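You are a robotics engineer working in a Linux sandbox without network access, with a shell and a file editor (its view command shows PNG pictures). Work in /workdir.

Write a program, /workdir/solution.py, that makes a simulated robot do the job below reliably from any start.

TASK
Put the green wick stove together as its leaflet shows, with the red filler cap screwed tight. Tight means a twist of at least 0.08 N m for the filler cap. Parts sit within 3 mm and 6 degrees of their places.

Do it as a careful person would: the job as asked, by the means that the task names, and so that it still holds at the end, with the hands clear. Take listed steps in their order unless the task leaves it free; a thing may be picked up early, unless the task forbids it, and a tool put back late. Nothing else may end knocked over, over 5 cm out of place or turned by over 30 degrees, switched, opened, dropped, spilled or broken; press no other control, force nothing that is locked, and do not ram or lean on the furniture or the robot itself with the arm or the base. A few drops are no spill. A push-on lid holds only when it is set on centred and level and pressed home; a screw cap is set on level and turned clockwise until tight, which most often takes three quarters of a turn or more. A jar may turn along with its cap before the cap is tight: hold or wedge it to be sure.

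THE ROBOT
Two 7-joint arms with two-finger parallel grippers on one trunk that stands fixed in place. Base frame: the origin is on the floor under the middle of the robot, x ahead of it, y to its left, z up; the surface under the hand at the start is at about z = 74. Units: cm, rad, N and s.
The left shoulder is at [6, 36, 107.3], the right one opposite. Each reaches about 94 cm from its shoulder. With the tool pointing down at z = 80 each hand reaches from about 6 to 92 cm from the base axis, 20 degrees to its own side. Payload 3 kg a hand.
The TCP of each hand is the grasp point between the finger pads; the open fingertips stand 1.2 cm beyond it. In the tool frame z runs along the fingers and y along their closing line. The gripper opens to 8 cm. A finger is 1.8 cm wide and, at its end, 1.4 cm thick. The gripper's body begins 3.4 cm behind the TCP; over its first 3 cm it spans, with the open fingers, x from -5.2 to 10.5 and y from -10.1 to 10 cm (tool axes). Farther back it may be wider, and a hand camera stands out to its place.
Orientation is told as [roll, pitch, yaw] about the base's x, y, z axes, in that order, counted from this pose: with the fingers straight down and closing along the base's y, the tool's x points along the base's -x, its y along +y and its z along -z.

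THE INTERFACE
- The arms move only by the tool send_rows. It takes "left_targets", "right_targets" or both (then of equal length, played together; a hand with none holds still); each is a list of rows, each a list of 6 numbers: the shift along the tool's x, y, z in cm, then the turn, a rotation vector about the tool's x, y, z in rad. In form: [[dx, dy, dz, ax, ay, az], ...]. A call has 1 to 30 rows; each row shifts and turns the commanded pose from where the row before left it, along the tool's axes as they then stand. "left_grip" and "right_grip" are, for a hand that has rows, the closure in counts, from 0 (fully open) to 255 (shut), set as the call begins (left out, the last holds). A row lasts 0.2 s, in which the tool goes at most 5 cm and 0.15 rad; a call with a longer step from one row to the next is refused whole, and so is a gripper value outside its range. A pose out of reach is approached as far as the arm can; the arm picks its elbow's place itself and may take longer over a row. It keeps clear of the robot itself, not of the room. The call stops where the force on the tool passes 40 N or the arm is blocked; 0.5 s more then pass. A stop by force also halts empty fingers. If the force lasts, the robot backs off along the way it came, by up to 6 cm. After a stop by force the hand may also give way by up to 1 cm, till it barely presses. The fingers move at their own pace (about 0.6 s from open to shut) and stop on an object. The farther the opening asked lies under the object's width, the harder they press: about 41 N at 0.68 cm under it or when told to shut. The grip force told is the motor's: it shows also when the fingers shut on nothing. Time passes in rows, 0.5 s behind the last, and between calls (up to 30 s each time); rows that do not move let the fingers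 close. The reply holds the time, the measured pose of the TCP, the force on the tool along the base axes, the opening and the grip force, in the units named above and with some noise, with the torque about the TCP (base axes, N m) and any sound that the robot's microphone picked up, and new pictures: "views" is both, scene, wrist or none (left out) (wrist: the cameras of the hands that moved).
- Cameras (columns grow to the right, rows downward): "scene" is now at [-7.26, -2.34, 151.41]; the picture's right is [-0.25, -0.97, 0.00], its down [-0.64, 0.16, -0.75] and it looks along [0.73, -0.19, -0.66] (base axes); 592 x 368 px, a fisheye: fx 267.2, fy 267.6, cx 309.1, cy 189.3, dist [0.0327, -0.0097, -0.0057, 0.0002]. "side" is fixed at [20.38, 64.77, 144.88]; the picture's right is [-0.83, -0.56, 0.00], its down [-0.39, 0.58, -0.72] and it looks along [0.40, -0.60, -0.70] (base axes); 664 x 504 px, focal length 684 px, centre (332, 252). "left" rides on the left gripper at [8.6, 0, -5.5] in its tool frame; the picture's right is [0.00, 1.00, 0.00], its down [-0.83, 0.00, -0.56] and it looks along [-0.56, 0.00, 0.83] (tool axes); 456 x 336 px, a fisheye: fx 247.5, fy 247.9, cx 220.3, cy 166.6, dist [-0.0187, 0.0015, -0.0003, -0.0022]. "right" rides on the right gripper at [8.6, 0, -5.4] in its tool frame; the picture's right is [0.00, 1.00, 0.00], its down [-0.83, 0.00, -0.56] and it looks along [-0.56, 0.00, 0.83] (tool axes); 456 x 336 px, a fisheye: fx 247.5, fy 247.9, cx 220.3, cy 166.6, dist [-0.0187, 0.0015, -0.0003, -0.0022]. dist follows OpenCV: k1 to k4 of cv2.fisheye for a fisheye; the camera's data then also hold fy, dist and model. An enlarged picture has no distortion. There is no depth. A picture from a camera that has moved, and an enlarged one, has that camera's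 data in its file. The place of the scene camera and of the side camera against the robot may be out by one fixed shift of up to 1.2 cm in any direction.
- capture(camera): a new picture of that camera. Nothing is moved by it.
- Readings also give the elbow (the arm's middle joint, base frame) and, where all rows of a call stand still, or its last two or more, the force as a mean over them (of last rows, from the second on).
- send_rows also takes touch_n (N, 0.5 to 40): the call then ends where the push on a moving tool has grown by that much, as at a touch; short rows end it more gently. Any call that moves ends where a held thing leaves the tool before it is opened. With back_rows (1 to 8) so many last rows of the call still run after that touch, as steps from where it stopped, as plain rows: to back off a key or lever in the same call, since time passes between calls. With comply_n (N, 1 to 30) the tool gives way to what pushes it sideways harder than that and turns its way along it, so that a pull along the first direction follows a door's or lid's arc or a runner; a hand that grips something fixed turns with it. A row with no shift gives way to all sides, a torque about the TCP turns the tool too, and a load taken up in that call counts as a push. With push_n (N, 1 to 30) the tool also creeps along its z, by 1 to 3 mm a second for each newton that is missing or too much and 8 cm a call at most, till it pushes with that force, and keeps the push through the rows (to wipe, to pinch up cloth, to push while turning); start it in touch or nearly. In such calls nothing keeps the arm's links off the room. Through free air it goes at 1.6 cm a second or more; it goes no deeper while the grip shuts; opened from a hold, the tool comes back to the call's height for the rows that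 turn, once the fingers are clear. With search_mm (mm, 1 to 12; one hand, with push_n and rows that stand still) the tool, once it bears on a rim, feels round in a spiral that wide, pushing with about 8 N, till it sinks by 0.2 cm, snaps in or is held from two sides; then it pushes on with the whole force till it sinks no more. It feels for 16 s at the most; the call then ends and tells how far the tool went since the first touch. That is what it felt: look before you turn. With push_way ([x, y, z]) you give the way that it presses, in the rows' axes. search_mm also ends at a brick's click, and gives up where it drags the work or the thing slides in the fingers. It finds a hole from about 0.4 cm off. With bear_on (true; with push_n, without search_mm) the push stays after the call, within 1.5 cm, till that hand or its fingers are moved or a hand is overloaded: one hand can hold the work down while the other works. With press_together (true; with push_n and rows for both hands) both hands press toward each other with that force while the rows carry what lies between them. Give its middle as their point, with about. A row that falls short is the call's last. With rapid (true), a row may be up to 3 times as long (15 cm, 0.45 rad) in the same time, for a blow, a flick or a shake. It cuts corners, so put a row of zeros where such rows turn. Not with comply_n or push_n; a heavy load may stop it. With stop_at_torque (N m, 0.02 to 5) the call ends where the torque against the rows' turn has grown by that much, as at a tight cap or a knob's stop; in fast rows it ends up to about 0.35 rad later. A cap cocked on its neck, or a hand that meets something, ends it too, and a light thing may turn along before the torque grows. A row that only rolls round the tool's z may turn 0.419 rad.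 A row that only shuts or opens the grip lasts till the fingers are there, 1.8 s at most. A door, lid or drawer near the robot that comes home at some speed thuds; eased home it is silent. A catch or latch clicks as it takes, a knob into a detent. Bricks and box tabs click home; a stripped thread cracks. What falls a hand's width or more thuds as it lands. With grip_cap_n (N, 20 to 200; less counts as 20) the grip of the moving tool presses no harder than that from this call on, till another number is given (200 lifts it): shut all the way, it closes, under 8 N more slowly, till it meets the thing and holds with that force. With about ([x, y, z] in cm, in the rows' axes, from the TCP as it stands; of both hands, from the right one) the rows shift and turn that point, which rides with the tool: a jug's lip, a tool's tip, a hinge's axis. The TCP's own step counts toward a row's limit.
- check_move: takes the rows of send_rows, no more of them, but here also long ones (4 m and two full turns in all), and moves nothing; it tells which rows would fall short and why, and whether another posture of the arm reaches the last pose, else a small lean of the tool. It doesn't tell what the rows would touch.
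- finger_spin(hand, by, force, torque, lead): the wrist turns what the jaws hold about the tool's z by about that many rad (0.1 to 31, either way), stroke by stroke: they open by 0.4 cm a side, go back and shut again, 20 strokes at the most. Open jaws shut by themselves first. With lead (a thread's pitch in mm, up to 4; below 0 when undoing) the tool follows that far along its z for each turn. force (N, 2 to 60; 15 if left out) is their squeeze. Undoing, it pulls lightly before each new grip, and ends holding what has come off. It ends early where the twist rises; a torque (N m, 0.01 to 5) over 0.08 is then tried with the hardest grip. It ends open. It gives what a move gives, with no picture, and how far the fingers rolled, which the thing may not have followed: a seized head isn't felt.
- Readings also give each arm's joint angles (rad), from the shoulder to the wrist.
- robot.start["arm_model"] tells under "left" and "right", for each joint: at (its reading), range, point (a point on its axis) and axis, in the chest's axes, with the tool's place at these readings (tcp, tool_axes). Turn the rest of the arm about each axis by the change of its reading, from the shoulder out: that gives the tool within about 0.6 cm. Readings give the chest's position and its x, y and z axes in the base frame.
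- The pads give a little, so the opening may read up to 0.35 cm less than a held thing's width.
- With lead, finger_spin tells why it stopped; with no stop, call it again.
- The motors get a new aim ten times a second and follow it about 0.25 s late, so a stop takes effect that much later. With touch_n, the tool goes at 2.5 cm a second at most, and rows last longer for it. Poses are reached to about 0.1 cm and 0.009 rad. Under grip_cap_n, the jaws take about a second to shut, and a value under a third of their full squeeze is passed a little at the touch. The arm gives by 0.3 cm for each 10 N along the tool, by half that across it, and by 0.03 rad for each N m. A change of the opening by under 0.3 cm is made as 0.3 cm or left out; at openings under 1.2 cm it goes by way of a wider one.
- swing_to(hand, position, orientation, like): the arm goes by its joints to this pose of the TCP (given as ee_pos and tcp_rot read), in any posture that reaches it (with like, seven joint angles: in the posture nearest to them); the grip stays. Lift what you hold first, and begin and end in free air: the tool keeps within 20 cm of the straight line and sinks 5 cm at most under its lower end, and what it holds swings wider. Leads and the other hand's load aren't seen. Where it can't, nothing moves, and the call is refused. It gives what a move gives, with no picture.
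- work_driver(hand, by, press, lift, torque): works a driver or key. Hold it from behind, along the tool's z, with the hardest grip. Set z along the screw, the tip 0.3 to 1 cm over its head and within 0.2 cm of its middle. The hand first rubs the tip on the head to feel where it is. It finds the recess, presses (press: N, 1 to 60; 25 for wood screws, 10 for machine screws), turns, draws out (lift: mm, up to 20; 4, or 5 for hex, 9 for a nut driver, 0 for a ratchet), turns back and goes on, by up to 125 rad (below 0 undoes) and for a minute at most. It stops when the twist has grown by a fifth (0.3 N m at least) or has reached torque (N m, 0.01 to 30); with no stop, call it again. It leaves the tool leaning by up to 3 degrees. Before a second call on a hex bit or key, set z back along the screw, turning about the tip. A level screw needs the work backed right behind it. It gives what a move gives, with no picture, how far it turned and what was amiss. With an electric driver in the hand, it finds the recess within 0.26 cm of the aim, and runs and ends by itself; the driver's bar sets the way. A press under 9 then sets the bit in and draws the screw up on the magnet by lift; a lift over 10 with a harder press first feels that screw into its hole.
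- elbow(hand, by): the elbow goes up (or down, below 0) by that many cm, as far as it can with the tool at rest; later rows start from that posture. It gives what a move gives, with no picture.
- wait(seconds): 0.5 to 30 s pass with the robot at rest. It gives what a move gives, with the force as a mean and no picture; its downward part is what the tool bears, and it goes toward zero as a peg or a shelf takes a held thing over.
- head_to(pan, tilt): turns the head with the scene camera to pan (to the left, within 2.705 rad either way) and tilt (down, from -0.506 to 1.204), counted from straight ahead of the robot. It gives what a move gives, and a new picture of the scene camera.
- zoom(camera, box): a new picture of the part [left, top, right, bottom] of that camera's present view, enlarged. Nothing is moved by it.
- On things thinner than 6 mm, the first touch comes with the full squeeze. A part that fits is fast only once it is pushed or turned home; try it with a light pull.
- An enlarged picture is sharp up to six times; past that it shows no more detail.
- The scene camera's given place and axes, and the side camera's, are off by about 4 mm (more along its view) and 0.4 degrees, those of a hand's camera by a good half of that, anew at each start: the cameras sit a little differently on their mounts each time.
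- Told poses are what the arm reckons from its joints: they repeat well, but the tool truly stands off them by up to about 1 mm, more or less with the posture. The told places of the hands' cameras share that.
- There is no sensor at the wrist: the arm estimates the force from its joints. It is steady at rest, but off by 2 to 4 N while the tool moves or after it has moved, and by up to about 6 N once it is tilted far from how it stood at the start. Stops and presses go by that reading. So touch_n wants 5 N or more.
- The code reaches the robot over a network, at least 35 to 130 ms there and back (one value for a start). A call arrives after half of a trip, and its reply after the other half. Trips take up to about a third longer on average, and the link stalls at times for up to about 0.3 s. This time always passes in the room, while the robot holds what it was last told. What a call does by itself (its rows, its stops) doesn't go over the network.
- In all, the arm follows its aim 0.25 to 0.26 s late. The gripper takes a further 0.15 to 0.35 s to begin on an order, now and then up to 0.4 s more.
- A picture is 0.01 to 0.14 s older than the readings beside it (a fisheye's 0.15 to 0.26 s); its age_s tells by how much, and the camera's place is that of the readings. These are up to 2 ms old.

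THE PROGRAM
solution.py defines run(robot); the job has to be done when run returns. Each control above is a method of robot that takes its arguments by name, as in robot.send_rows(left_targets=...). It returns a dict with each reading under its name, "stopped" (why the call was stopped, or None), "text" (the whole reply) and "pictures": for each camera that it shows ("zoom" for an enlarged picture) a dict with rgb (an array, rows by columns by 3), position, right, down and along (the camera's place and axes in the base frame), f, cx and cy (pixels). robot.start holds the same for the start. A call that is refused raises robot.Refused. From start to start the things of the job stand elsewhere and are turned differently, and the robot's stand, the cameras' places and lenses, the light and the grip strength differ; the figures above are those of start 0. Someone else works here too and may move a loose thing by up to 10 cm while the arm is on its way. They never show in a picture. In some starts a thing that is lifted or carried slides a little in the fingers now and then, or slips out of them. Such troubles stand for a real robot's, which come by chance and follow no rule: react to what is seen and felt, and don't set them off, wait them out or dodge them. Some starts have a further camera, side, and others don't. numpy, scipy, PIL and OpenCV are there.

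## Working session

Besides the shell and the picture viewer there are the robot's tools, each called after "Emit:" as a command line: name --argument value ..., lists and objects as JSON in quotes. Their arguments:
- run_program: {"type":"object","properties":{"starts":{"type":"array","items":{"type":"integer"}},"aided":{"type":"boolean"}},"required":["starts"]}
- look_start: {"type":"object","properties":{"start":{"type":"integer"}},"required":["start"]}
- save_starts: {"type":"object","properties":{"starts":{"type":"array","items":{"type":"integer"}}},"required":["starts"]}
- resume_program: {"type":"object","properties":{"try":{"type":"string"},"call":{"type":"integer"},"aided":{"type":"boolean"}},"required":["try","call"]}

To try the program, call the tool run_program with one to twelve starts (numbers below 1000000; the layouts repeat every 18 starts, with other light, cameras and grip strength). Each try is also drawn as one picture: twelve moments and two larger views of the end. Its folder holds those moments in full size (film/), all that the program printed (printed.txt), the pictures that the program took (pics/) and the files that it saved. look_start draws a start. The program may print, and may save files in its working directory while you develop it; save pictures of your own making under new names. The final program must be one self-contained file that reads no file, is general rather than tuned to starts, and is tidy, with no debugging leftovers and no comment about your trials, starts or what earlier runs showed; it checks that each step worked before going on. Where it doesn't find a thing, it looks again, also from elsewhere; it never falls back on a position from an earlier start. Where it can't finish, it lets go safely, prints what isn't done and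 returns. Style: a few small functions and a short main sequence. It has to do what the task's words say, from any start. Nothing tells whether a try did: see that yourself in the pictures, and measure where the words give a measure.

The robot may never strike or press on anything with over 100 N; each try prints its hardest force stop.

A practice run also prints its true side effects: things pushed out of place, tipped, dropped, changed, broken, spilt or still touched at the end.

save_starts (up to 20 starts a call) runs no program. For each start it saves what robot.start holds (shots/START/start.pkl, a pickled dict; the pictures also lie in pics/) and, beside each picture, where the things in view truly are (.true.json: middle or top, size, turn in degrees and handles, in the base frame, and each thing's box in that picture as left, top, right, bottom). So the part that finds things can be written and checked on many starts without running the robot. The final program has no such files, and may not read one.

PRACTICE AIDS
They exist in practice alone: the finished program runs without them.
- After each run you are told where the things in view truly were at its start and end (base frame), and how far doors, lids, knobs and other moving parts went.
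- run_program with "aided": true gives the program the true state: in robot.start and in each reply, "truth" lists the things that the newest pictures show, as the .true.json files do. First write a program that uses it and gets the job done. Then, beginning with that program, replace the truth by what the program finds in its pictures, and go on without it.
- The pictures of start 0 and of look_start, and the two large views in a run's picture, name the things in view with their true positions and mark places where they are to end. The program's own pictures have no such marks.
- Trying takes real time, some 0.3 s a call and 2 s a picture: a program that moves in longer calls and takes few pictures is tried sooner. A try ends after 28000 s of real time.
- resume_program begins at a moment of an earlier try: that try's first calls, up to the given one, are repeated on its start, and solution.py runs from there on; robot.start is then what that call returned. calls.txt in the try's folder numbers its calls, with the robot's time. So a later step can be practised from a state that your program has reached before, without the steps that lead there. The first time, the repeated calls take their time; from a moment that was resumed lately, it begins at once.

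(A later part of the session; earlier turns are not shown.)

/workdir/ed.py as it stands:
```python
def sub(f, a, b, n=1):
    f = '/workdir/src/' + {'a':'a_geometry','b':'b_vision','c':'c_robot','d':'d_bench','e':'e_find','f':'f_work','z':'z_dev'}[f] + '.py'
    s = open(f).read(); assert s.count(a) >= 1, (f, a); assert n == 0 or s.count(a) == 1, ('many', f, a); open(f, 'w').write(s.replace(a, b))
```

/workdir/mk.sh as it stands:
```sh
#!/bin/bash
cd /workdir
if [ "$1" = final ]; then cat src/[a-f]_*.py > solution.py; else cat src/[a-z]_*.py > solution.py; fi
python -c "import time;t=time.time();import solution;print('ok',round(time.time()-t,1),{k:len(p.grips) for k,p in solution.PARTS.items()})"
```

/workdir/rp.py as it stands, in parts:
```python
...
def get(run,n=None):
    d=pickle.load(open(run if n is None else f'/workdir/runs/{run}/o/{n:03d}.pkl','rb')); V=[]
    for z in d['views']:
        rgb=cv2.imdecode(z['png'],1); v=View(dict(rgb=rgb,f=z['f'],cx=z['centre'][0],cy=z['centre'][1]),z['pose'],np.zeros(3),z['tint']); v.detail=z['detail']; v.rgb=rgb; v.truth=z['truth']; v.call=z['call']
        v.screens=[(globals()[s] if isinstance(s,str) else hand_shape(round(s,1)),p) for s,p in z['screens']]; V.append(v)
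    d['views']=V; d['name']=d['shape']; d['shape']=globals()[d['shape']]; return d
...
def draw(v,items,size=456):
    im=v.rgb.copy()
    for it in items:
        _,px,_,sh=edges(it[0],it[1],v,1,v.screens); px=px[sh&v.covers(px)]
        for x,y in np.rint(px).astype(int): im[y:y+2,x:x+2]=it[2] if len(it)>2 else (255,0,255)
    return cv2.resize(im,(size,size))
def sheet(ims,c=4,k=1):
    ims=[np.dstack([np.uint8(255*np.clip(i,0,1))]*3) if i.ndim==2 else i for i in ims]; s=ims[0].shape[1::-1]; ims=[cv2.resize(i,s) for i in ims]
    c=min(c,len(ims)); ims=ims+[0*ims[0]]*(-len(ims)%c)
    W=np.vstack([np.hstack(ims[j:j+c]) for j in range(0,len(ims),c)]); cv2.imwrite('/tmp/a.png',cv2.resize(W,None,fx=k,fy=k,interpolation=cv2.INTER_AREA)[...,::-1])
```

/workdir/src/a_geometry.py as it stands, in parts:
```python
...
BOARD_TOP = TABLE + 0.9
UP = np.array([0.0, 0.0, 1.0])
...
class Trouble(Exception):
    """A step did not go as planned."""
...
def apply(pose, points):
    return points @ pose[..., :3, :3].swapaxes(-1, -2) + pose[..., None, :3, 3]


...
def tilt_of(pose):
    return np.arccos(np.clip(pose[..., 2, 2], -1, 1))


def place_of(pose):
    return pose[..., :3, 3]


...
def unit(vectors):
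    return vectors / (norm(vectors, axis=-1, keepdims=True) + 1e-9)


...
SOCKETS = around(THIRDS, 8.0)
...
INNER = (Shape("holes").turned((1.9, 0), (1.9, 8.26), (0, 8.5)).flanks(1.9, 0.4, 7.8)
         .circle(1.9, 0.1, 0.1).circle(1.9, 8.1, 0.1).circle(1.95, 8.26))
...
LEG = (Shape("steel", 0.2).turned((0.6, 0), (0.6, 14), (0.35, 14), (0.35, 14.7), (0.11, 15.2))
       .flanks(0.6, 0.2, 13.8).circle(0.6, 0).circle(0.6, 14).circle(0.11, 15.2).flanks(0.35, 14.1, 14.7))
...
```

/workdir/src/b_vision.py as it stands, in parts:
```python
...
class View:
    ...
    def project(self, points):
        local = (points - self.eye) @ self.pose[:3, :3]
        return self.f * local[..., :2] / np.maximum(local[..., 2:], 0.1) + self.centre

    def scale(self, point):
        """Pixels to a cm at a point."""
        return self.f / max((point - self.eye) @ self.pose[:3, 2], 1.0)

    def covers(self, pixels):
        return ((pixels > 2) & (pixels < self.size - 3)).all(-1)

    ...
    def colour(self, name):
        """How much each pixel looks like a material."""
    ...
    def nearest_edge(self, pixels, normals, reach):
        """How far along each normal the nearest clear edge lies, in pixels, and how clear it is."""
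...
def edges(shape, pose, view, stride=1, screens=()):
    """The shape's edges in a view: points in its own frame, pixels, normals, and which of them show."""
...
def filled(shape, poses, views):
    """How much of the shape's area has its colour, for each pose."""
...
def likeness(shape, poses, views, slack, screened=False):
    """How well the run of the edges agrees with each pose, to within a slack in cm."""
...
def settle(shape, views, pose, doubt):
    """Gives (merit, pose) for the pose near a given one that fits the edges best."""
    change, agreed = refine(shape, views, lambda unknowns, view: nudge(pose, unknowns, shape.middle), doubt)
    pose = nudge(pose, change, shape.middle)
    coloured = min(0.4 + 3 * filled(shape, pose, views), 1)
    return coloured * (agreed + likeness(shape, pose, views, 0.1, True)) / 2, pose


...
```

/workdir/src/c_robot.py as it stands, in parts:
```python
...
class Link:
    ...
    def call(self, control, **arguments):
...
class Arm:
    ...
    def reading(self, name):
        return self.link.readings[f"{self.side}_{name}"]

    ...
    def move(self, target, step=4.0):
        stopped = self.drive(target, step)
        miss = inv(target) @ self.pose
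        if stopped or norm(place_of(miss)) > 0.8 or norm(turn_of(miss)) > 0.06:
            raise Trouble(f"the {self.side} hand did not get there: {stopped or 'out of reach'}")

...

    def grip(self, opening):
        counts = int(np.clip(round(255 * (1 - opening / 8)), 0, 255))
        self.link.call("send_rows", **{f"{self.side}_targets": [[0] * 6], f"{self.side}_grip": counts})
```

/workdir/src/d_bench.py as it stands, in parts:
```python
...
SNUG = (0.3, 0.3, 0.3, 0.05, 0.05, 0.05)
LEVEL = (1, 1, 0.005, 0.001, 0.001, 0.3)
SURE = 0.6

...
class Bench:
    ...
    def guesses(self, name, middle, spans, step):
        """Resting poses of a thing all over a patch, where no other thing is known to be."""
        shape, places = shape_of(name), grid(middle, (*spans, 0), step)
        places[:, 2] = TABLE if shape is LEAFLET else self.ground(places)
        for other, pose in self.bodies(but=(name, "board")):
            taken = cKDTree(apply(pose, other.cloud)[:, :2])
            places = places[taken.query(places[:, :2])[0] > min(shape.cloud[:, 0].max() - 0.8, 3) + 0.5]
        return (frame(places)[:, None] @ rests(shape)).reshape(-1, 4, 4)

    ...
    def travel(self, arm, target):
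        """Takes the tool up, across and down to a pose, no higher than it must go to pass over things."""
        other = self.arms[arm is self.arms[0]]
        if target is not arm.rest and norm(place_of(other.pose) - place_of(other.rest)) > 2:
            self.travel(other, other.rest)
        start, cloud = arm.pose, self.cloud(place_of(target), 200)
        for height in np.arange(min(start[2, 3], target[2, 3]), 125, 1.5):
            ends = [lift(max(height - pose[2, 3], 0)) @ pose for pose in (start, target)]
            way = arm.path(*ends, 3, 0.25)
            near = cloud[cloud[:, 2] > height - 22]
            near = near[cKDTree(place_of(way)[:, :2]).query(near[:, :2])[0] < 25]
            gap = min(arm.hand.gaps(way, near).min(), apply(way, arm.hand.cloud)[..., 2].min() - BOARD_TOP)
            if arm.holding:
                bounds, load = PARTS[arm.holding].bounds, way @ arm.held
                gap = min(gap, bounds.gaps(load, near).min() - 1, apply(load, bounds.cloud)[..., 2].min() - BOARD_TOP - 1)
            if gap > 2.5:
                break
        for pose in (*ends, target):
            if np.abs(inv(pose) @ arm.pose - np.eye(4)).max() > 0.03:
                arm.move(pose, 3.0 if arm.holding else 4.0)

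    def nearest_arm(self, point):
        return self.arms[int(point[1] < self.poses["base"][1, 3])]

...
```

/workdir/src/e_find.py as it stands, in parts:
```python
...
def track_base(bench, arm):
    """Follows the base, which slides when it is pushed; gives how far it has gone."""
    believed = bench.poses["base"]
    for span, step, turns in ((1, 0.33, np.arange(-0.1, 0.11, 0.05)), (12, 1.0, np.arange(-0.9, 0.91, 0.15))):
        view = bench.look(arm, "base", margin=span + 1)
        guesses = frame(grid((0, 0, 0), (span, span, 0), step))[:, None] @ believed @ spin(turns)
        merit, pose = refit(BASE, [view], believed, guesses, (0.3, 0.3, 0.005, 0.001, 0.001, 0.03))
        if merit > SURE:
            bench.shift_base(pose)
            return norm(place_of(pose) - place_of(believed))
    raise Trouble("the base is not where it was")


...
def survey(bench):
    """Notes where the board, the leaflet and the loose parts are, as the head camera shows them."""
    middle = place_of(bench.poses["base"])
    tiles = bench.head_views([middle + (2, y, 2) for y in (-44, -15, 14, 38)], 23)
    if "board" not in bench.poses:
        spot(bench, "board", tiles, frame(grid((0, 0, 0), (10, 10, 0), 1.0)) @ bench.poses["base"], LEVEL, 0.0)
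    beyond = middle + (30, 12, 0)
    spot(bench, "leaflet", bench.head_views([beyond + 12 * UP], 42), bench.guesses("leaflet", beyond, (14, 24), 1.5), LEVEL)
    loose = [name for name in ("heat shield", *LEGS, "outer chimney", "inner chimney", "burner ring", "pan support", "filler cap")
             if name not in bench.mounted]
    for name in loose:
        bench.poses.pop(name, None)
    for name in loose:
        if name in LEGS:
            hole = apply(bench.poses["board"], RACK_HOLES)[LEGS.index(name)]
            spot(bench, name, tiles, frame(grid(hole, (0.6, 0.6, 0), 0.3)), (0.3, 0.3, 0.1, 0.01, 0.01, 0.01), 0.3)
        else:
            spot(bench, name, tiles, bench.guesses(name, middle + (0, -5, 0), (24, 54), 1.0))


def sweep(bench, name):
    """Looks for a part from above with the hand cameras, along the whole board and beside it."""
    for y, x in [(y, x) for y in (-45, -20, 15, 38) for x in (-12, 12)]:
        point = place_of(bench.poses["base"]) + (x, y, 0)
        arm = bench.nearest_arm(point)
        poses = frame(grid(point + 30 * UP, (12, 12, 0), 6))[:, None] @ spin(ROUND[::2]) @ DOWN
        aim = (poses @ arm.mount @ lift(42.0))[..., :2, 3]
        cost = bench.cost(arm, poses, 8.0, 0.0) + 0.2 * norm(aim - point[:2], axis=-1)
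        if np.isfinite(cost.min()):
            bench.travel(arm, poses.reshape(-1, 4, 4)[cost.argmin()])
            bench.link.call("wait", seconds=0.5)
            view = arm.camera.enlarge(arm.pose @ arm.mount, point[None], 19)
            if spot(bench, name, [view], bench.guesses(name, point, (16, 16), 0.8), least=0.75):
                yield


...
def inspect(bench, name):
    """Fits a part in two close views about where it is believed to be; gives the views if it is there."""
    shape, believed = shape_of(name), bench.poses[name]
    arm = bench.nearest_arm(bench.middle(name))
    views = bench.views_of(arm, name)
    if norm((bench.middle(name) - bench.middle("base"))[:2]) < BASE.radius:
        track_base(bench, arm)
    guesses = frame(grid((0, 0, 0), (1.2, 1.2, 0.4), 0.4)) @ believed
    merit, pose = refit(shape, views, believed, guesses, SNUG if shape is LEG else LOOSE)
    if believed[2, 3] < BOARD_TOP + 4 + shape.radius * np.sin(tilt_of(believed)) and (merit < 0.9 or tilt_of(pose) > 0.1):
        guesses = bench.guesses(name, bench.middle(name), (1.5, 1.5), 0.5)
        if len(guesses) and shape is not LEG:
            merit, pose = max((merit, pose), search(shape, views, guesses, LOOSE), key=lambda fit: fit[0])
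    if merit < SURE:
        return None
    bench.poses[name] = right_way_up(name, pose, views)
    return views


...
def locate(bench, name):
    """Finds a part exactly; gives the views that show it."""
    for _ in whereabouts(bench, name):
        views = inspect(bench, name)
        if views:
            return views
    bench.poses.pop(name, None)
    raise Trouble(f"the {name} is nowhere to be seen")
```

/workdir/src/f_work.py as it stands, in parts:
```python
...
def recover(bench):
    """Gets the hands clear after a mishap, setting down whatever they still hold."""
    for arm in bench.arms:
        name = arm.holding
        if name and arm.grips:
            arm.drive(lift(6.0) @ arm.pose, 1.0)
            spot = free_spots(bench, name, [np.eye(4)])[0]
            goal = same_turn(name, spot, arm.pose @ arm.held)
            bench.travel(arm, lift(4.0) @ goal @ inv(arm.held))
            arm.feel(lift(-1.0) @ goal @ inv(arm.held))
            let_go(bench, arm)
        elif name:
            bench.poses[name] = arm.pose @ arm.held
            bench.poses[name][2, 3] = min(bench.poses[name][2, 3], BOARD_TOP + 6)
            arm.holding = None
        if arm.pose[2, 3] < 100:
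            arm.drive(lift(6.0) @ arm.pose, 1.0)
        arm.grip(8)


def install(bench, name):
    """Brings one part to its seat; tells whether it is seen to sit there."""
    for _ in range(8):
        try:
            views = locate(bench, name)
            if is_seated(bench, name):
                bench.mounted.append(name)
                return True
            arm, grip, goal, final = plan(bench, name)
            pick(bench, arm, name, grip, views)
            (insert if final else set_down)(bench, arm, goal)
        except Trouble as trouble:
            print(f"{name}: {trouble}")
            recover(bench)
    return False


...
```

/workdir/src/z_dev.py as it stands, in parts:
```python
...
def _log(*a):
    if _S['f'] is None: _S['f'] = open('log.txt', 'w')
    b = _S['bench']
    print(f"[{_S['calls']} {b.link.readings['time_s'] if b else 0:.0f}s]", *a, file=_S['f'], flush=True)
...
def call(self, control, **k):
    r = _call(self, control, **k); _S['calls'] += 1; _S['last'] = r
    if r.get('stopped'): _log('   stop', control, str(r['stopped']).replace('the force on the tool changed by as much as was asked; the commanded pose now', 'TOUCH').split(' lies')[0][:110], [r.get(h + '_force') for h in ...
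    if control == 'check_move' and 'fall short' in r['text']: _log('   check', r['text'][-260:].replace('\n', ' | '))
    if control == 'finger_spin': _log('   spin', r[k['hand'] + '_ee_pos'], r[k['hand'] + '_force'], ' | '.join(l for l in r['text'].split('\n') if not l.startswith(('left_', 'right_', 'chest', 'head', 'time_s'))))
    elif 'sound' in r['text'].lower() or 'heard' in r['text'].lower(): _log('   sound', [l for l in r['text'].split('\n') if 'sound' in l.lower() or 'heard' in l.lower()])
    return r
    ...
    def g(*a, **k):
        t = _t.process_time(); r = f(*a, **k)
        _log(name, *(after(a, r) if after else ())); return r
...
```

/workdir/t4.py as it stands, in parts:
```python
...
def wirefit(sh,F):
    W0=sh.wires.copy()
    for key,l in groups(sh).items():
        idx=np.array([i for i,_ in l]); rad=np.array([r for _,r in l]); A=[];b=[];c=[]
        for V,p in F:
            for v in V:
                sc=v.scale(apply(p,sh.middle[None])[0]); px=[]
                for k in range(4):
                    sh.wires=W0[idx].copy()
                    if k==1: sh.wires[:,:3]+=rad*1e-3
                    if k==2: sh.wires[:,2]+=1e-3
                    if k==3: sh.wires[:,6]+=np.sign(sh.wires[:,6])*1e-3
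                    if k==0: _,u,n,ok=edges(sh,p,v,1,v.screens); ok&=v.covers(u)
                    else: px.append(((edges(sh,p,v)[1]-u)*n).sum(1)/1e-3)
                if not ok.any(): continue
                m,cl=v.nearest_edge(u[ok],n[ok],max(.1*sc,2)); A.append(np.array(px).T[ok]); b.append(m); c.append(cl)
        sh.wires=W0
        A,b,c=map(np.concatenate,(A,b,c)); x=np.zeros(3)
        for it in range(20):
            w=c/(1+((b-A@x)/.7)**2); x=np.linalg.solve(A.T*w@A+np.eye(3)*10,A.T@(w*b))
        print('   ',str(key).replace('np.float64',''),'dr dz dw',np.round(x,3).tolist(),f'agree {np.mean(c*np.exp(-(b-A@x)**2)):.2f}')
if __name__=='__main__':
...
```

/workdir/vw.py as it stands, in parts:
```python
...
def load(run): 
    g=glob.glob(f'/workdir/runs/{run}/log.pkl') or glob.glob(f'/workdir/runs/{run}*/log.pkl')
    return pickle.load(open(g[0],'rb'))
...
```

```bash
cd /workdir && python - <<'EOF'
from ed import sub
sub('c', '''    def grip(self, opening):''', '''    def tuck_elbow(self):
        """At rest, brings the elbow back over the shoulder, out of the head camera's way."""
        if norm((self.reading("elbow") - self.shoulder)[:2] - [-14, -6 * self.sign]) > 6:
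            self.link.call("swing_to", hand=self.side, position=list(self.reading("ee_pos")), orientation=list(self.reading("tcp_rot")),
                           like=[-0.44 * self.sign, -0.6, 0, 2.6, 0, 1.0, -0.44 * self.sign])

    def grip(self, opening):''')
sub('d', '''                arm.move(pose, 3.0 if arm.holding else 4.0)
''', '''                arm.move(pose, 3.0 if arm.holding else 4.0)
        if target is arm.rest:
            arm.tuck_elbow()
''')
sub('d', 'SURE = 0.6', 'SURE = 0.65')
sub('d', '''            taken = cKDTree(apply(pose, other.cloud)[:, :2])''', '''            taken = cKDTree(apply(pose, np.r_[other.cloud, other.cloud * [0.4, 0.4, 1]])[:, :2])''')
sub('e', '''    if believed[2, 3] < BOARD_TOP + 4 + shape.radius * np.sin(tilt_of(believed)) and (merit < 0.9 or tilt_of(pose) > 0.1):
''', '''    if merit < 0.8 or tilt_of(pose) > 0.1:
''')
sub('e', '    if merit < SURE:\n        return None', '    if merit < SURE + 0.08 * (shape is INNER):\n        return None')
sub('e', 'least=0.75', 'least=SURE')
sub('e', '        if merit > SURE:\n            bench.shift_base', '        if merit > 0.55:\n            bench.shift_base')
sub('f', '''            bench.poses[name][2, 3] = min(bench.poses[name][2, 3], BOARD_TOP + 6)
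''', '''            bench.poses[name][2, 3] = BOARD_TOP
''')
sub('f', '''    for _ in range(8):
        try:
            views = locate(bench, name)
''', '''    for _ in range(8):
        try:
            views = locate(bench, name)
            if not views:
                print(f"The {name} is nowhere to be seen.")
                break
''')
sub('e', '''    bench.poses.pop(name, None)
    raise Trouble(f"the {name} is nowhere to be seen")''', '''    bench.poses.pop(name, None)
    return None''')
sub('e', 'gives the views that show it."""', 'gives the views that show it, or None."""')
sub('z', "    if control == 'finger_spin':", "    if control == 'swing_to': _log('   swing', k['hand'], r[k['hand'] + '_joint angles'], r[k['hand'] + '_elbow'])\n    if control == 'finger_spin':")
EOF
./mk.sh; cat runs/015_start2/printed.txt | head -3; ls runs/015_start2
```

```text
ok 0.6 {'filler cap': 39, 'burner ring': 15, 'inner chimney': 35, 'outer chimney': 33, 'heat shield': 54, 'pan support': 26, 'first leg': 18, 'second leg': 18, 'third leg': 18}
inner chimney: the inner chimney is no longer where it was
inner chimney: the inner chimney is not in the fingers as it should be
inner chimney: the inner chimney is no longer where it was
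calls.txt
film
film.png
log.txt
o
pics
printed.txt
solution.py
```

Emit:
run_program --starts '[3,12,2,14]' --aided true

```text
start 3: the program ran to its end; ended at 772 s after 483 calls; force stops 0; side effects: none; picture: runs/016_start3/film.png
truly, at the start (base frame, cm): stove base middle [60.8, -0.9, 79.3], turned -92.0 degrees; burner ring middle [56.9, 15.7, 76.1], turned -92.0 degrees; inner chimney middle [49.8, -17.6, 79.1], turned 23.0 degrees; outer chimney middle [57.2, -38.4, 79.5], turned -93.0 degrees; heat shield middle [69.6, -29.5, 80.1], turned 26.0 degrees; stove leg middle [51.8, -26.6, 82.5], turned -92.0 degrees; stove leg middle [51.6, -32.4, 82.5], turned -92.0 degrees; stove leg middle [51.4, -38.2, 82.5], turned -92.0 degrees; pan support middle [59.0, 36.4, 76.1], turned 165.0 degrees; filler cap middle [66.4, 14.9, 75.7], turned -38.0 degrees; stove parts board middle [60.8, -0.9, 75.8], turned -92.0 degrees; stove leaflet middle [91.2, 13.5, 87.3], turned -82.0 degrees
truly, at the end (base frame, cm): stove base middle [60.7, -0.9, 79.3], turned -92.0 degrees; burner ring middle [60.6, -1.0, 83.3], turned -89.0 degrees; inner chimney middle [60.8, -0.9, 86.7], turned 34.0 degrees; outer chimney middle [60.7, -0.8, 87.1], turned -17.0 degrees; heat shield middle [60.6, -0.9, 87.7], turned 76.0 degrees; stove leg middle [67.2, -0.5, 88.8], turned 28.0 degrees; stove leg middle [51.6, -32.4, 82.5], turned -92.0 degrees; stove leg middle [51.4, -38.2, 82.5], turned -92.0 degrees; pan support middle [59.0, 36.4, 76.1], turned 165.0 degrees; filler cap middle [53.3, -0.7, 80.8], turned -127.0 degrees
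The first leg is nowhere to be seen.
Not done: first leg, second leg, third leg, pan support

start 12: the program ran to its end; ended at 1335 s after 958 calls; force stops 0; side effects: none; picture: runs/016_start12/film.png
truly, at the start (base frame, cm): stove base middle [55.7, -4.6, 79.3], turned -92.0 degrees; burner ring middle [51.7, 12.0, 76.1], turned -92.0 degrees; inner chimney middle [43.0, -20.3, 79.1], turned -1.0 degrees; outer chimney middle [65.9, -24.7, 79.5], turned -148.0 degrees; heat shield middle [62.8, -37.0, 80.1], turned 19.0 degrees; stove leg middle [46.9, -30.3, 82.5], turned -92.0 degrees; stove leg middle [46.8, -36.1, 82.5], turned -92.0 degrees; stove leg middle [46.6, -41.9, 82.5], turned -92.0 degrees; pan support middle [50.3, 34.7, 76.1], turned 31.0 degrees; filler cap middle [66.9, 14.3, 75.7], turned 164.0 degrees; stove parts board middle [55.7, -4.6, 75.8], turned -92.0 degrees; stove leaflet middle [86.8, 13.7, 87.3], turned -95.0 degrees
truly, at the end (base frame, cm): stove base middle [55.7, -4.6, 79.3], turned -92.0 degrees; burner ring middle [55.7, -4.5, 83.3], turned -77.0 degrees; inner chimney middle [55.7, -4.6, 86.7], turned -2.0 degrees; outer chimney middle [55.7, -4.4, 87.1], turned 10.0 degrees; heat shield middle [55.6, -4.5, 87.7], turned 61.0 degrees; stove leg middle [63.7, -4.8, 87.5], turned -58.0 degrees; stove leg middle [51.7, 2.5, 87.5], turned 48.0 degrees; stove leg middle [51.2, -11.4, 87.5], turned -77.0 degrees; pan support middle [56.6, 24.2, 76.1], turned 30.0 degrees; filler cap middle [48.3, -4.3, 80.8], turned 114.0 degrees
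pan support: the base is not where it was
pan support: the pan support does not go into its seat
pan support: the pan support does not go into its seat
pan support: the pan support does not go into its seat
pan support: the base is not where it was
pan support: the pan support does not go into its seat
pan support: the pan support is no longer where it was
pan support: the base is not where it was
Not done: pan support

start 2: the program ran to its end; ended at 895 s after 614 calls; force stops 0; side effects: none; picture: runs/016_start2/film.png
truly, at the start (base frame, cm): stove base middle [52.6, 5.9, 79.3], turned -90.0 degrees; burner ring middle [48.2, 22.5, 76.1], turned -90.0 degrees; inner chimney middle [51.4, -35.6, 79.1], turned 45.0 degrees; outer chimney middle [50.4, -10.7, 79.5], turned -164.0 degrees; heat shield middle [55.4, -23.7, 80.1], turned 89.0 degrees; stove leg middle [44.5, -20.0, 82.5], turned -90.0 degrees; stove leg middle [44.5, -25.8, 82.5], turned -90.0 degrees; stove leg middle [44.5, -31.6, 82.5], turned -90.0 degrees; pan support middle [53.7, 39.4, 76.1], turned -90.0 degrees; filler cap middle [42.6, 37.2, 75.7], turned -180.0 degrees; stove leaflet middle [80.1, 17.3, 87.3], turned -89.0 degrees; stove parts board middle [52.6, 5.9, 75.8], turned -90.0 degrees; sieve disc middle [64.5, -48.5, 75.0], turned -90.0 degrees; pulp bag middle [78.5, -48.5, 77.2], turned -90.0 degrees
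truly, at the end (base frame, cm): stove base middle [52.4, 6.1, 79.3], turned -91.0 degrees; burner ring middle [52.4, 6.1, 83.3], turned -80.0 degrees; inner chimney middle [52.5, 6.0, 86.7], turned -150.0 degrees; outer chimney middle [52.5, 6.1, 87.1], turned -13.0 degrees; heat shield middle [52.4, 6.2, 87.7], turned 119.0 degrees; stove leg middle [60.4, 5.9, 87.5], turned 26.0 degrees; stove leg middle [48.5, 13.1, 87.5], turned 28.0 degrees; stove leg middle [48.1, -0.8, 87.5], turned -82.0 degrees; pan support middle [53.2, 6.0, 95.1], turned -92.0 degrees; filler cap middle [45.0, 6.2, 80.8], turned 174.0 degrees
The pan support is nowhere to be seen.
Not done: pan support

start 14: the program ran to its end; ended at 1228 s after 880 calls; force stops 0; side effects: none; picture: runs/016_start14/film.png
truly, at the start (base frame, cm): stove base middle [45.7, -4.0, 79.3], turned -90.0 degrees; burner ring middle [41.3, 12.5, 76.1], turned -90.0 degrees; inner chimney middle [41.9, -24.9, 79.1], turned -20.0 degrees; outer chimney middle [57.2, -21.9, 79.5], turned -123.0 degrees; heat shield middle [46.3, -38.4, 80.1], turned 26.0 degrees; stove leg middle [37.5, -30.0, 82.5], turned -90.0 degrees; stove leg middle [37.5, -35.8, 82.5], turned -90.0 degrees; stove leg middle [37.4, -41.6, 82.5], turned -90.0 degrees; pan support middle [50.1, 31.6, 76.1], turned -162.0 degrees; filler cap middle [54.4, 14.8, 75.7], turned 156.0 degrees; stove leaflet middle [79.3, 11.3, 87.3], turned -84.0 degrees; sieve disc middle [59.5, -58.5, 75.0], turned -90.0 degrees; stove parts board middle [45.7, -4.0, 75.8], turned -90.0 degrees
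truly, at the end (base frame, cm): stove base middle [45.6, -4.0, 79.3], turned -91.0 degrees; burner ring middle [45.6, -3.9, 83.3], turned -83.0 degrees; inner chimney middle [45.7, -3.9, 86.7], turned -27.0 degrees; outer chimney middle [45.6, -3.9, 87.1], turned -107.0 degrees; heat shield middle [45.6, -3.9, 87.7], turned 33.0 degrees; stove leg middle [53.6, -4.1, 87.5], turned 142.0 degrees; stove leg middle [41.5, 3.0, 87.5], turned -63.0 degrees; stove leg middle [41.3, -10.8, 87.5], turned -60.0 degrees; pan support middle [46.1, 22.4, 76.1], turned 151.0 degrees; filler cap middle [38.2, -3.8, 80.8], turned -127.0 degrees
pan support: the pan support does not go into its seat
pan support: the pan support is no longer where it was
pan support: the pan support does not go into its seat
pan support: the base is not where it was
pan support: the base is not where it was
pan support: the base is not where it was
pan support: the left hand did not get there: stopped in row 4 (left hand): the held thing left the tool; the commanded pose is now the measured one
pan support: the base is not where it was
Not done: pan support
```

```bash
cd /workdir; grep -A16 "is_seated heat shield True" runs/016_start3/log.txt | cut -c1-180; echo; grep -A42 "is_seated third leg True" runs/016_start12/log.txt | cut -c1-180; echo; grep -A16 "plan pan support" runs/016_start2/log.txt | cut -c1-180; grep swing runs/016_start2/log.txt | head -3
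```

```text
[324 550s] is_seated heat shield True [-0.08  0.06  7.64]
[332 560s]   #65 inspect stove leg 0.81 [ 51.75 -26.58  82.53] tilt 0.1 err [-0.05  0.02  0.03] true tilt 0
[332 560s] is_seated first leg False [ -7.96 -25.95   0.06]
[333 560s] plan first leg right final grip [-0.  -0.  12.8] 0.0 pick [ 51.76 -26.59  87.73] lean 0 heading 51 wound -0.1 place [68.59 -1.21 92.7 ] lean 0 heading 163 wound 1.6
[338 567s]   #66 confirm stove leg 0.82 [ 51.75 -26.56  82.52] tilt 0.2 err [-0.05  0.04  0.02] true tilt 0
[342 573s]   #67 confirm stove leg 0.81 [ 51.8  -26.55  82.52] tilt 0.1 err [-0.    0.05  0.02] true tilt 0
[346 577s]   #68 examine stove leg 0.81 [ 51.76 -26.56  87.02] tilt 0.2 err [-0.04  0.04  0.02] true tilt 0
[346 577s] examine foot in tool [ 0.08  0.06 12.87] axis [-0. -0. -1.] opening 1.19
[351 587s]   #69 examine stove leg 0.73 [68.3  -1.12 90.5 ] tilt 4.6 err [-0.4   0.18 -2.3 ] true tilt 0
[351 587s] examine foot in tool [-0.84 -0.07 15.17] axis [ 0.08 -0.   -1.  ] opening 1.19
[353 588s]   #70 track_base stove base 0.78 [60.61 -0.9  79.29] tilt 0.1 err [-0.09  0.   -0.01] true tilt 0
[356 595s]    stop send_rows stopped in row 18 (right hand): TOUCH [[-0.1, -1.1, -0.8]]
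[358 596s]   #71 examine stove leg 0.76 [68.79 -1.21 87.42] tilt 2.3 err [ 0.09  0.09 -2.28] true tilt 5
[358 596s] examine foot in tool [-0.28 -0.09 15.14] axis [ 0.04 -0.   -1.  ] opening 1.19
[361 601s] let_go
[371 611s]   #72 track_base stove base 0.72 [60.63 -0.92 79.29] tilt 0.1 err [-0.07 -0.02 -0.01] true tilt 0
[371 611s]   #73 inspect stove leg 0.54 [67.26 -0.51 87.34] tilt 9.4 err [ 0.06 -0.01 -1.46] true tilt 13

[462 694s] is_seated third leg True [-4.   -6.92  5.08]
[465 700s]    swing right [0.182, -0.833, -0.496, 2.58, -0.37, 1.347, -0.08] [-11.5, -43.19, 133.9]
[473 710s]   #92 inspect pan support 0.68 [50.7  33.91 76.13] tilt 0.0 err [-0.06 -0.02  0.03] true tilt 0
[473 710s]   #93 inspect pan support 0.68 [50.7  33.91 76.13] tilt 0.0 err [-0.06 -0.02  0.03] true tilt 0
[473 710s] is_seated pan support False [-6.17 38.33  0.02]
[474 710s] plan pan support left final grip [ 2.4  -4.16  2.15] 0.0 pick [53.18 29.8  77.08] lean 0 heading -59 wound -0.1 place [58.02 -8.81 96.05] lean 0 heading -62 wound 0.4
[479 717s]   #94 confirm pan support 0.66 [50.7  33.89 76.15] tilt 0.1 err [-0.07 -0.04  0.05] true tilt 0
[483 722s]   #95 confirm pan support 0.66 [50.64 33.9  76.15] tilt 0.3 err [-0.12 -0.03  0.05] true tilt 0
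[487 726s]   #96 examine pan support 0.59 [50.63 33.87 80.62] tilt 0.5 err [-0.04  0.04  0.01] true tilt 0
[487 726s] examine foot in tool [ 4.76 -0.08  2.17] axis [ 0.01  0.   -1.  ] opening 0.59
[492 735s]   #97 examine pan support 0.57 [55.71 -4.57 99.08] tilt 0.3 err [-0.02  0.03  0.07] true tilt 0
[492 735s] examine foot in tool [ 4.79 -0.09  2.23] axis [ 0. -0. -1.] opening 0.59
[494 737s]   #98 track_base stove base 0.62 [55.65 -4.59 79.3 ] tilt 0.0 err [-0.05  0.01 -0.  ] true tilt 0
[497 742s]    stop send_rows stopped in row 12 (left hand): TOUCH [[0.3, 0.5, -1.5]]
[499 743s]   #99 examine pan support 0.57 [55.58 -4.51 95.73] tilt 5.4 err [-0.15  0.08  0.21] true tilt 5
[499 743s] examine foot in tool [ 5.02 -0.1   1.63] axis [-0.09 -0.01 -1.  ] opening 0.59
[502 746s]   #100 examine pan support 0.61 [55.63 -4.48 97.65] tilt 5.6 err [-0.1   0.11  0.24] true tilt 5
[502 746s] examine foot in tool [ 5.03 -0.09  1.65] axis [-0.09 -0.01 -1.  ] opening 0.59
[504 748s]   #101 track_base stove base 0.63 [55.66 -4.61 79.3 ] tilt 0.0 err [-0.04 -0.01 -0.  ] true tilt 0
[507 753s]    stop send_rows stopped in row 8 (left hand): TOUCH [[-0.4, -0.4, -3.7]]
[509 754s]   #102 examine pan support 0.59 [55.67 -4.62 96.4 ] tilt 0.8 err [-0.15  0.08  0.21] true tilt 1
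[509 754s] examine foot in tool [ 5.05 -0.06  1.63] axis [-0.09 -0.01 -1.  ] opening 0.59
[512 756s]   #103 examine pan support 0.57 [55.6  -4.65 97.63] tilt 0.3 err [-0.12  0.14  0.24] true tilt 1
[512 756s] examine foot in tool [ 5.04 -0.09  1.64] axis [-0.09 -0.01 -1.  ] opening 0.59
[514 758s]   #104 track_base stove base 0.23 [55.72 -4.64 79.3 ] tilt 0.0 err [ 0.02 -0.04 -0.  ] true tilt 0
[516 760s]   #105 track_base stove base 0.43 [55.66 -4.64 79.3 ] tilt 0.0 err [-0.04 -0.04 -0.  ] true tilt 0
[516 760s] TROUBLE the base is not where it was
[520 772s]    stop send_rows stopped in row 18 (left hand): TOUCH [[-1.2, 1.2, -2.4]]
[523 777s] let_go
[526 780s] recover
[534 789s]   #106 inspect pan support 0.70 [56.16 23.14 76.15] tilt 0.1 err [0.01 0.02 0.06] true tilt 0
[534 789s]   #107 inspect pan support 0.70 [56.16 23.14 76.15] tilt 0.1 err [0.01 0.02 0.05] true tilt 0
[534 789s] is_seated pan support False [-0.45 27.75  0.05]
[535 789s] plan pan support left final grip [ 2.4  -4.16  2.15] 0.0 pick [58.56 18.99 77.1 ] lean 0 heading -60 wound 0.1 place [57.9  -8.85 96.05] lean 0 heading -62 wound 0.4
[540 798s]   #108 confirm pan support 0.67 [56.13 23.14 76.13] tilt 0.2 err [-0.02  0.02  0.03] true tilt 0
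[544 803s]   #109 confirm pan support 0.67 [56.09 23.12 76.16] tilt 0.3 err [-0.06 -0.    0.05] true tilt 0
[548 807s]   #110 examine pan support 0.59 [56.06 23.1  80.61] tilt 0.6 err [-0.1  -0.03  0.  ] true tilt 0
[548 807s] examine foot in tool [ 4.85 -0.1   2.21] axis [ 0.01  0.   -1.  ] opening 0.59
[553 815s]   #111 examine pan support 0.57 [55.61 -4.59 99.17] tilt 0.7 err [-0.11  0.01  0.07] true tilt 1
[553 815s] examine foot in tool [ 4.84 -0.1   2.23] axis [ 0.01 -0.   -1.  ] opening 0.59
[555 817s]   #112 track_base stove base 0.61 [55.65 -4.63 79.3 ] tilt 0.0 err [-0.05 -0.03 -0.  ] true tilt 0
[558 824s]    stop send_rows stopped in row 14 (left hand): TOUCH [[-1.9, 1.6, -4.8]]
[560 825s]   #113 examine pan support 0.56 [55.5  -4.44 95.78] tilt 5.1 err [-0.13  0.05  0.26] true tilt 5

[513 761s] plan pan support left final grip [ 2.4  -4.16  2.15] 0.0 pick [55.19 35.29 77.08] lean 0 heading -60 wound -0.3 place [54.71  1.87 96.04] lean 0 heading -62 wound 0.3
[518 768s]   #103 confirm pan support 0.67 [52.84 39.46 76.14] tilt 0.1 err [0.04 0.06 0.04] true tilt 0
[522 773s]   #104 confirm pan support 0.65 [52.85 39.48 76.16] tilt 0.2 err [0.05 0.08 0.06] true tilt 0
[526 777s]   #105 examine pan support 0.58 [52.83 39.48 80.68] tilt 0.2 err [0.03 0.08 0.08] true tilt 0
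[526 777s] examine foot in tool [4.88 0.08 2.13] axis [-0.    0.01 -1.  ] opening 0.59
[531 785s]   #106 examine pan support 0.56 [52.37  6.14 99.21] tilt 0.1 err [0.07 0.01 0.01] true tilt 0
[531 785s] examine foot in tool [4.91 0.11 2.13] axis [-0.  0. -1.] opening 0.59
[533 787s]   #107 track_base stove base 0.64 [52.41  6.08 79.29] tilt 0.1 err [ 0.01 -0.02 -0.01] true tilt 0
[536 793s]    stop send_rows stopped in row 13 (left hand): TOUCH [[0.7, -1.0, -3.4]]
[538 794s]   #108 examine pan support 0.56 [52.39  6.02 95.16] tilt 0.3 err [0.09 0.1  0.06] true tilt 0
[538 794s] examine foot in tool [4.91 0.08 2.14] axis [ 0.  0. -1.] opening 0.59
[541 799s] let_go
[553 817s]   #109 track_base stove base 0.63 [52.43  6.09 79.29] tilt 0.1 err [ 0.03 -0.01 -0.01] true tilt 0
[553 817s]   #110 inspect pan support 0.60 [52.2   6.06 95.14] tilt 0.4 err [-0.1   0.02  0.05] true tilt 0
[557 822s]   #111 spot pan support 0.20 [63.26 16.12 76.34] tilt 4.5 err [  9.58   9.37 -18.83] true tilt 0
[561 826s]   #112 spot pan support 0.27 [50.15 20.82 76.34] tilt 9.6 err [ -3.1   13.94 -18.91] true tilt 0
[576 839s]   #113 spot stove leaflet 0.66 [79.23 16.8  87.24] tilt 0.0
[3 5s]    swing left [-0.452, -0.723, 0.016, 2.599, 0.01, 1.265, -0.445] [-7.18, 29.52, 136.51]
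[29 46s]    swing right [0.178, -0.836, -0.496, 2.587, -0.372, 1.342, -0.091] [-11.62, -43.19, 133.88]
[44 74s]    swing left [-0.457, -0.721, 0.017, 2.601, 0.009, 1.267, -0.447] [-7.09, 29.39, 136.49]
```

```bash
cd /workdir && grep -h "inspect stove leg\|is_seated.*leg" runs/016_start{12,14,2}/log.txt | grep -B1 True | grep -v '^--' | cut -c1-150; python - <<'EOF'
from rp import *
ims=[]
for r,n in (('016_start3',68),('016_start3',69),('016_start3',71),('016_start12',97),('016_start12',99),('016_start12',104),('016_start2',110),('016_start12',92)):
    d=get(r,n); ims.append(draw(d['views'][0],[(d['shape'],d['pose'])]))
sheet(ims,4,.85)
EOF
```

```text
[364 553s]   #73 inspect stove leg 0.84 [63.74 -4.88 87.59] tilt 0.1 err [ 0.04 -0.08  0.09] true tilt 0
[364 553s] is_seated first leg True [ 8.06 -0.16  5.09]
[413 628s]   #82 inspect stove leg 0.86 [51.7   2.48 87.5 ] tilt 2.0 err [ 0.   -0.02 -0.  ] true tilt 2
[413 628s] is_seated second leg True [-3.97  6.97  4.99]
[462 694s]   #91 inspect stove leg 0.84 [ 51.3  -11.38  87.57] tilt 1.9 err [0.1  0.02 0.07] true tilt 2
[462 694s] is_seated third leg True [-4.   -6.92  5.08]
[370 569s]   #73 inspect stove leg 0.86 [53.46 -3.95 87.56] tilt 0.0 err [-0.14  0.15  0.06] true tilt 0
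[370 569s] is_seated first leg True [ 7.98 -0.05  5.08]
[418 639s]   #82 inspect stove leg 0.83 [41.6   3.05 87.66] tilt 1.7 err [0.1  0.05 0.16] true tilt 2
[418 639s] is_seated second leg True [-3.96  6.9   5.14]
[468 707s]   #91 inspect stove leg 0.90 [ 41.2  -10.69  87.57] tilt 1.9 err [-0.1   0.11  0.07] true tilt 2
[468 707s] is_seated third leg True [-3.95 -6.91  5.1 ]
[363 560s]   #74 inspect stove leg 0.85 [60.32  5.98 87.52] tilt 0.2 err [-0.08  0.08  0.02] true tilt 0
[363 560s] is_seated first leg True [7.96 0.06 5.02]
[454 683s]   #91 inspect stove leg 0.83 [48.41 13.16 87.66] tilt 1.9 err [0.01 0.06 0.16] true tilt 2
[454 683s] is_seated second leg True [-3.96  6.89  5.17]
[502 745s]   #100 inspect stove leg 0.84 [47.99 -0.73 87.51] tilt 2.0 err [-0.11  0.07  0.01] true tilt 2
[502 745s] is_seated third leg True [-3.98 -6.97  5.02]
```

View /tmp/a.png

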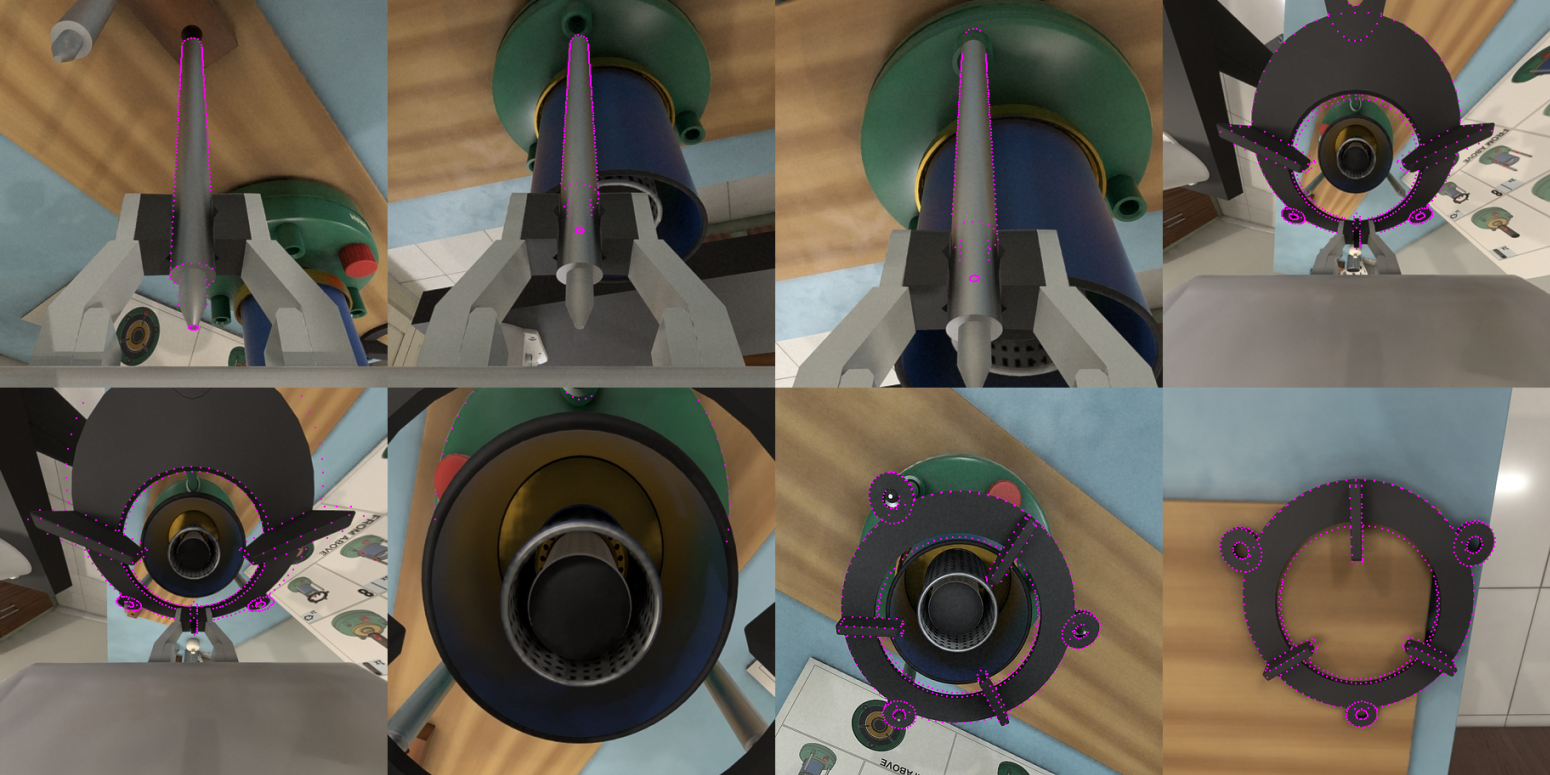

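```bash
cd /workdir && python - <<'EOF'
from rp import *
d=get('016_start3',69); v=d['views']
m,p=settle(LEG,v,d['start'],SNUG); print(m,place_of(p)-place_of(d['start']),np.degrees(tilt_of(p)), likeness(LEG,p,v,.1,True), filled(LEG,p,v), filled(LEG,d['pose'],v), likeness(LEG,d['pose'],v,.1,True))
ims=[draw(v[0],[(LEG,d['start'])]),draw(v[0],[(LEG,p)]),v[0].colour('steel')]
d=get('016_start3',68); v=d['views'][0]
im=cv2.resize(v.rgb,None,fx=3,fy=3,interpolation=cv2.INTER_CUBIC); _,px,_,sh=edges(LEG,d['pose'],v,1,v.screens)
for x,y in np.rint((px[sh]+.5)*3-.5).astype(int): im[y:y+2,x:x+2]=(255,0,255)
c=np.rint(v.project(apply(d['pose'],14*UP[None]))[0]*3).astype(int); ims.append(im[c[1]-200:c[1]+256,c[0]-228:c[0]+228])
sheet(ims,4,.85)
EOF
cat > t10.py <<'EOF'
from rp import *
nm=sys.argv[1]; D=[]
for f in sorted(glob.glob('runs/016_*/o/*.pkl')):
    d=pickle.load(open(f,'rb'))
    if d['shape']!=nm or d['who'] in('spot','confirm') or d['merit']<.55: continue
    D.append(f)
D=[get(f) for f in D[::max(len(D)//24,1)]]; sh=D[0]['shape']; W=sh.wires; acc={}
for d in D:
  for v in d['views']:
    pts,px,n,s=edges(sh,d['pose'],v,1,v.screens); s&=v.covers(px)
    sc=np.array([v.scale(p) for p in apply(d['pose'],pts)]); miss,clear=v.nearest_edge(px,n,max(.12*v.detail,2))
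    for i in np.nonzero(s)[0]:
        p=W[i,:3]; r=np.hypot(*p[:2]); c=np.zeros(3); kind='ring'
        if nm=='SUPPORT':
            k=norm(SOCKETS[:,:2]-p[:2],axis=1); 
            if min(abs(k.min()-1.2),abs(k.min()-.45))<1e-3: kind='lug%.2f'%k.min()+('in' if r<7.4 else 'out'); c=SOCKETS[k.argmin()]
            elif min(abs(r-5.2),abs(r-7.43))<1e-3: kind='ring%.1f'%r+('in' if k.min()<1.2 else '')
            else: kind='fin'+('v' if abs(W[i,5])>.9 else 'h')+('over' if r>5.2 else 'free')
            key=(kind,round(p[2],1) if 'finv' not in kind else 0)
        else: key=(round(r,2),round(p[2],1) if abs(W[i,5])<.9 else round(p[2]//3.5*3.5),abs(W[i,6]))
        out=unit(v.project(apply(d['pose'],((pts[i]-c)*[1.01,1.01,1]+c)[None]))[0]-px[i])
        acc.setdefault(key,[]).append((miss[i]*np.sign(out@n[i])/sc[i],clear[i]))
for k in sorted(acc):
    a=np.array(acc[k]); g=a[:,1]>.5; print(k,len(a),'clear',a[:,1].mean().round(2),'miss',np.percentile(a[g,0],[25,50,75]).round(3).tolist() if g.any() else '')
EOF
python t10.py SUPPORT | sed 's/np.float64//g'; python t10.py LEG | sed 's/np.float64//g'
```

```text
0.6380761904359447 [-0.12  0.2  -0.37] 2.846892918030223 0.710742384269695 0.9415296226739883 0.9232538938522339 0.7834926571146759
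('finhfree', (0.6)) 332 clear 0.67 miss [-0.109, -0.042, -0.005]
('finhfree', (2.4)) 702 clear 0.93 miss [-0.035, -0.017, 0.002]
('finhover', (0.6)) 339 clear 0.82 miss [-0.031, -0.002, 0.024]
('finhover', (2.4)) 894 clear 0.91 miss [-0.045, -0.018, -0.001]
('finvfree', 0) 548 clear 0.5 miss [-0.003, 0.092, 0.119]
('finvover', 0) 315 clear 0.84 miss [0.015, 0.037, 0.078]
('lug0.45out', (0.6)) 1611 clear 0.94 miss [-0.024, -0.007, 0.004]
('lug1.20in', (0.6)) 988 clear 0.32 miss [-0.052, -0.011, 0.056]
('lug1.20out', (0.0)) 453 clear 0.93 miss [-0.015, -0.005, 0.004]
('lug1.20out', (0.6)) 2058 clear 0.9 miss [-0.024, -0.008, 0.004]
('ring5.2', (0.0)) 2090 clear 0.84 miss [-0.008, 0.081, 0.156]
('ring5.2', (0.6)) 2770 clear 0.92 miss [-0.058, 0.008, 0.088]
('ring7.4', (0.0)) 516 clear 0.96 miss [0.004, 0.015, 0.028]
('ring7.4', (0.6)) 2640 clear 0.89 miss [-0.014, 0.001, 0.015]
('ring7.4in', (0.6)) 336 clear 0.4 miss [0.05, 0.125, 0.147]
((0.0), 0, (0.6)) 711 clear 0.96 miss [-0.002, 0.004, 0.014]
((0.0), 4, (0.6)) 1190 clear 0.92 miss [-0.003, 0.001, 0.006]
((0.0), 7, (0.6)) 1260 clear 0.96 miss [-0.003, 0.001, 0.005]
((0.0), 10, (0.6)) 1017 clear 0.96 miss [-0.005, 0.0, 0.006]
((0.0), 14, (0.35)) 280 clear 0.93 miss [-0.014, -0.009, -0.003]
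((0.11), (15.2), (0.0)) 560 clear 0.77 miss [-0.014, -0.008, -0.001]
((0.6), (0.0), (0.0)) 102 clear 0.91 miss [-0.015, -0.004, 0.002]
((0.6), (14.0), (0.0)) 470 clear 0.86 miss [-0.003, 0.002, 0.009]
```

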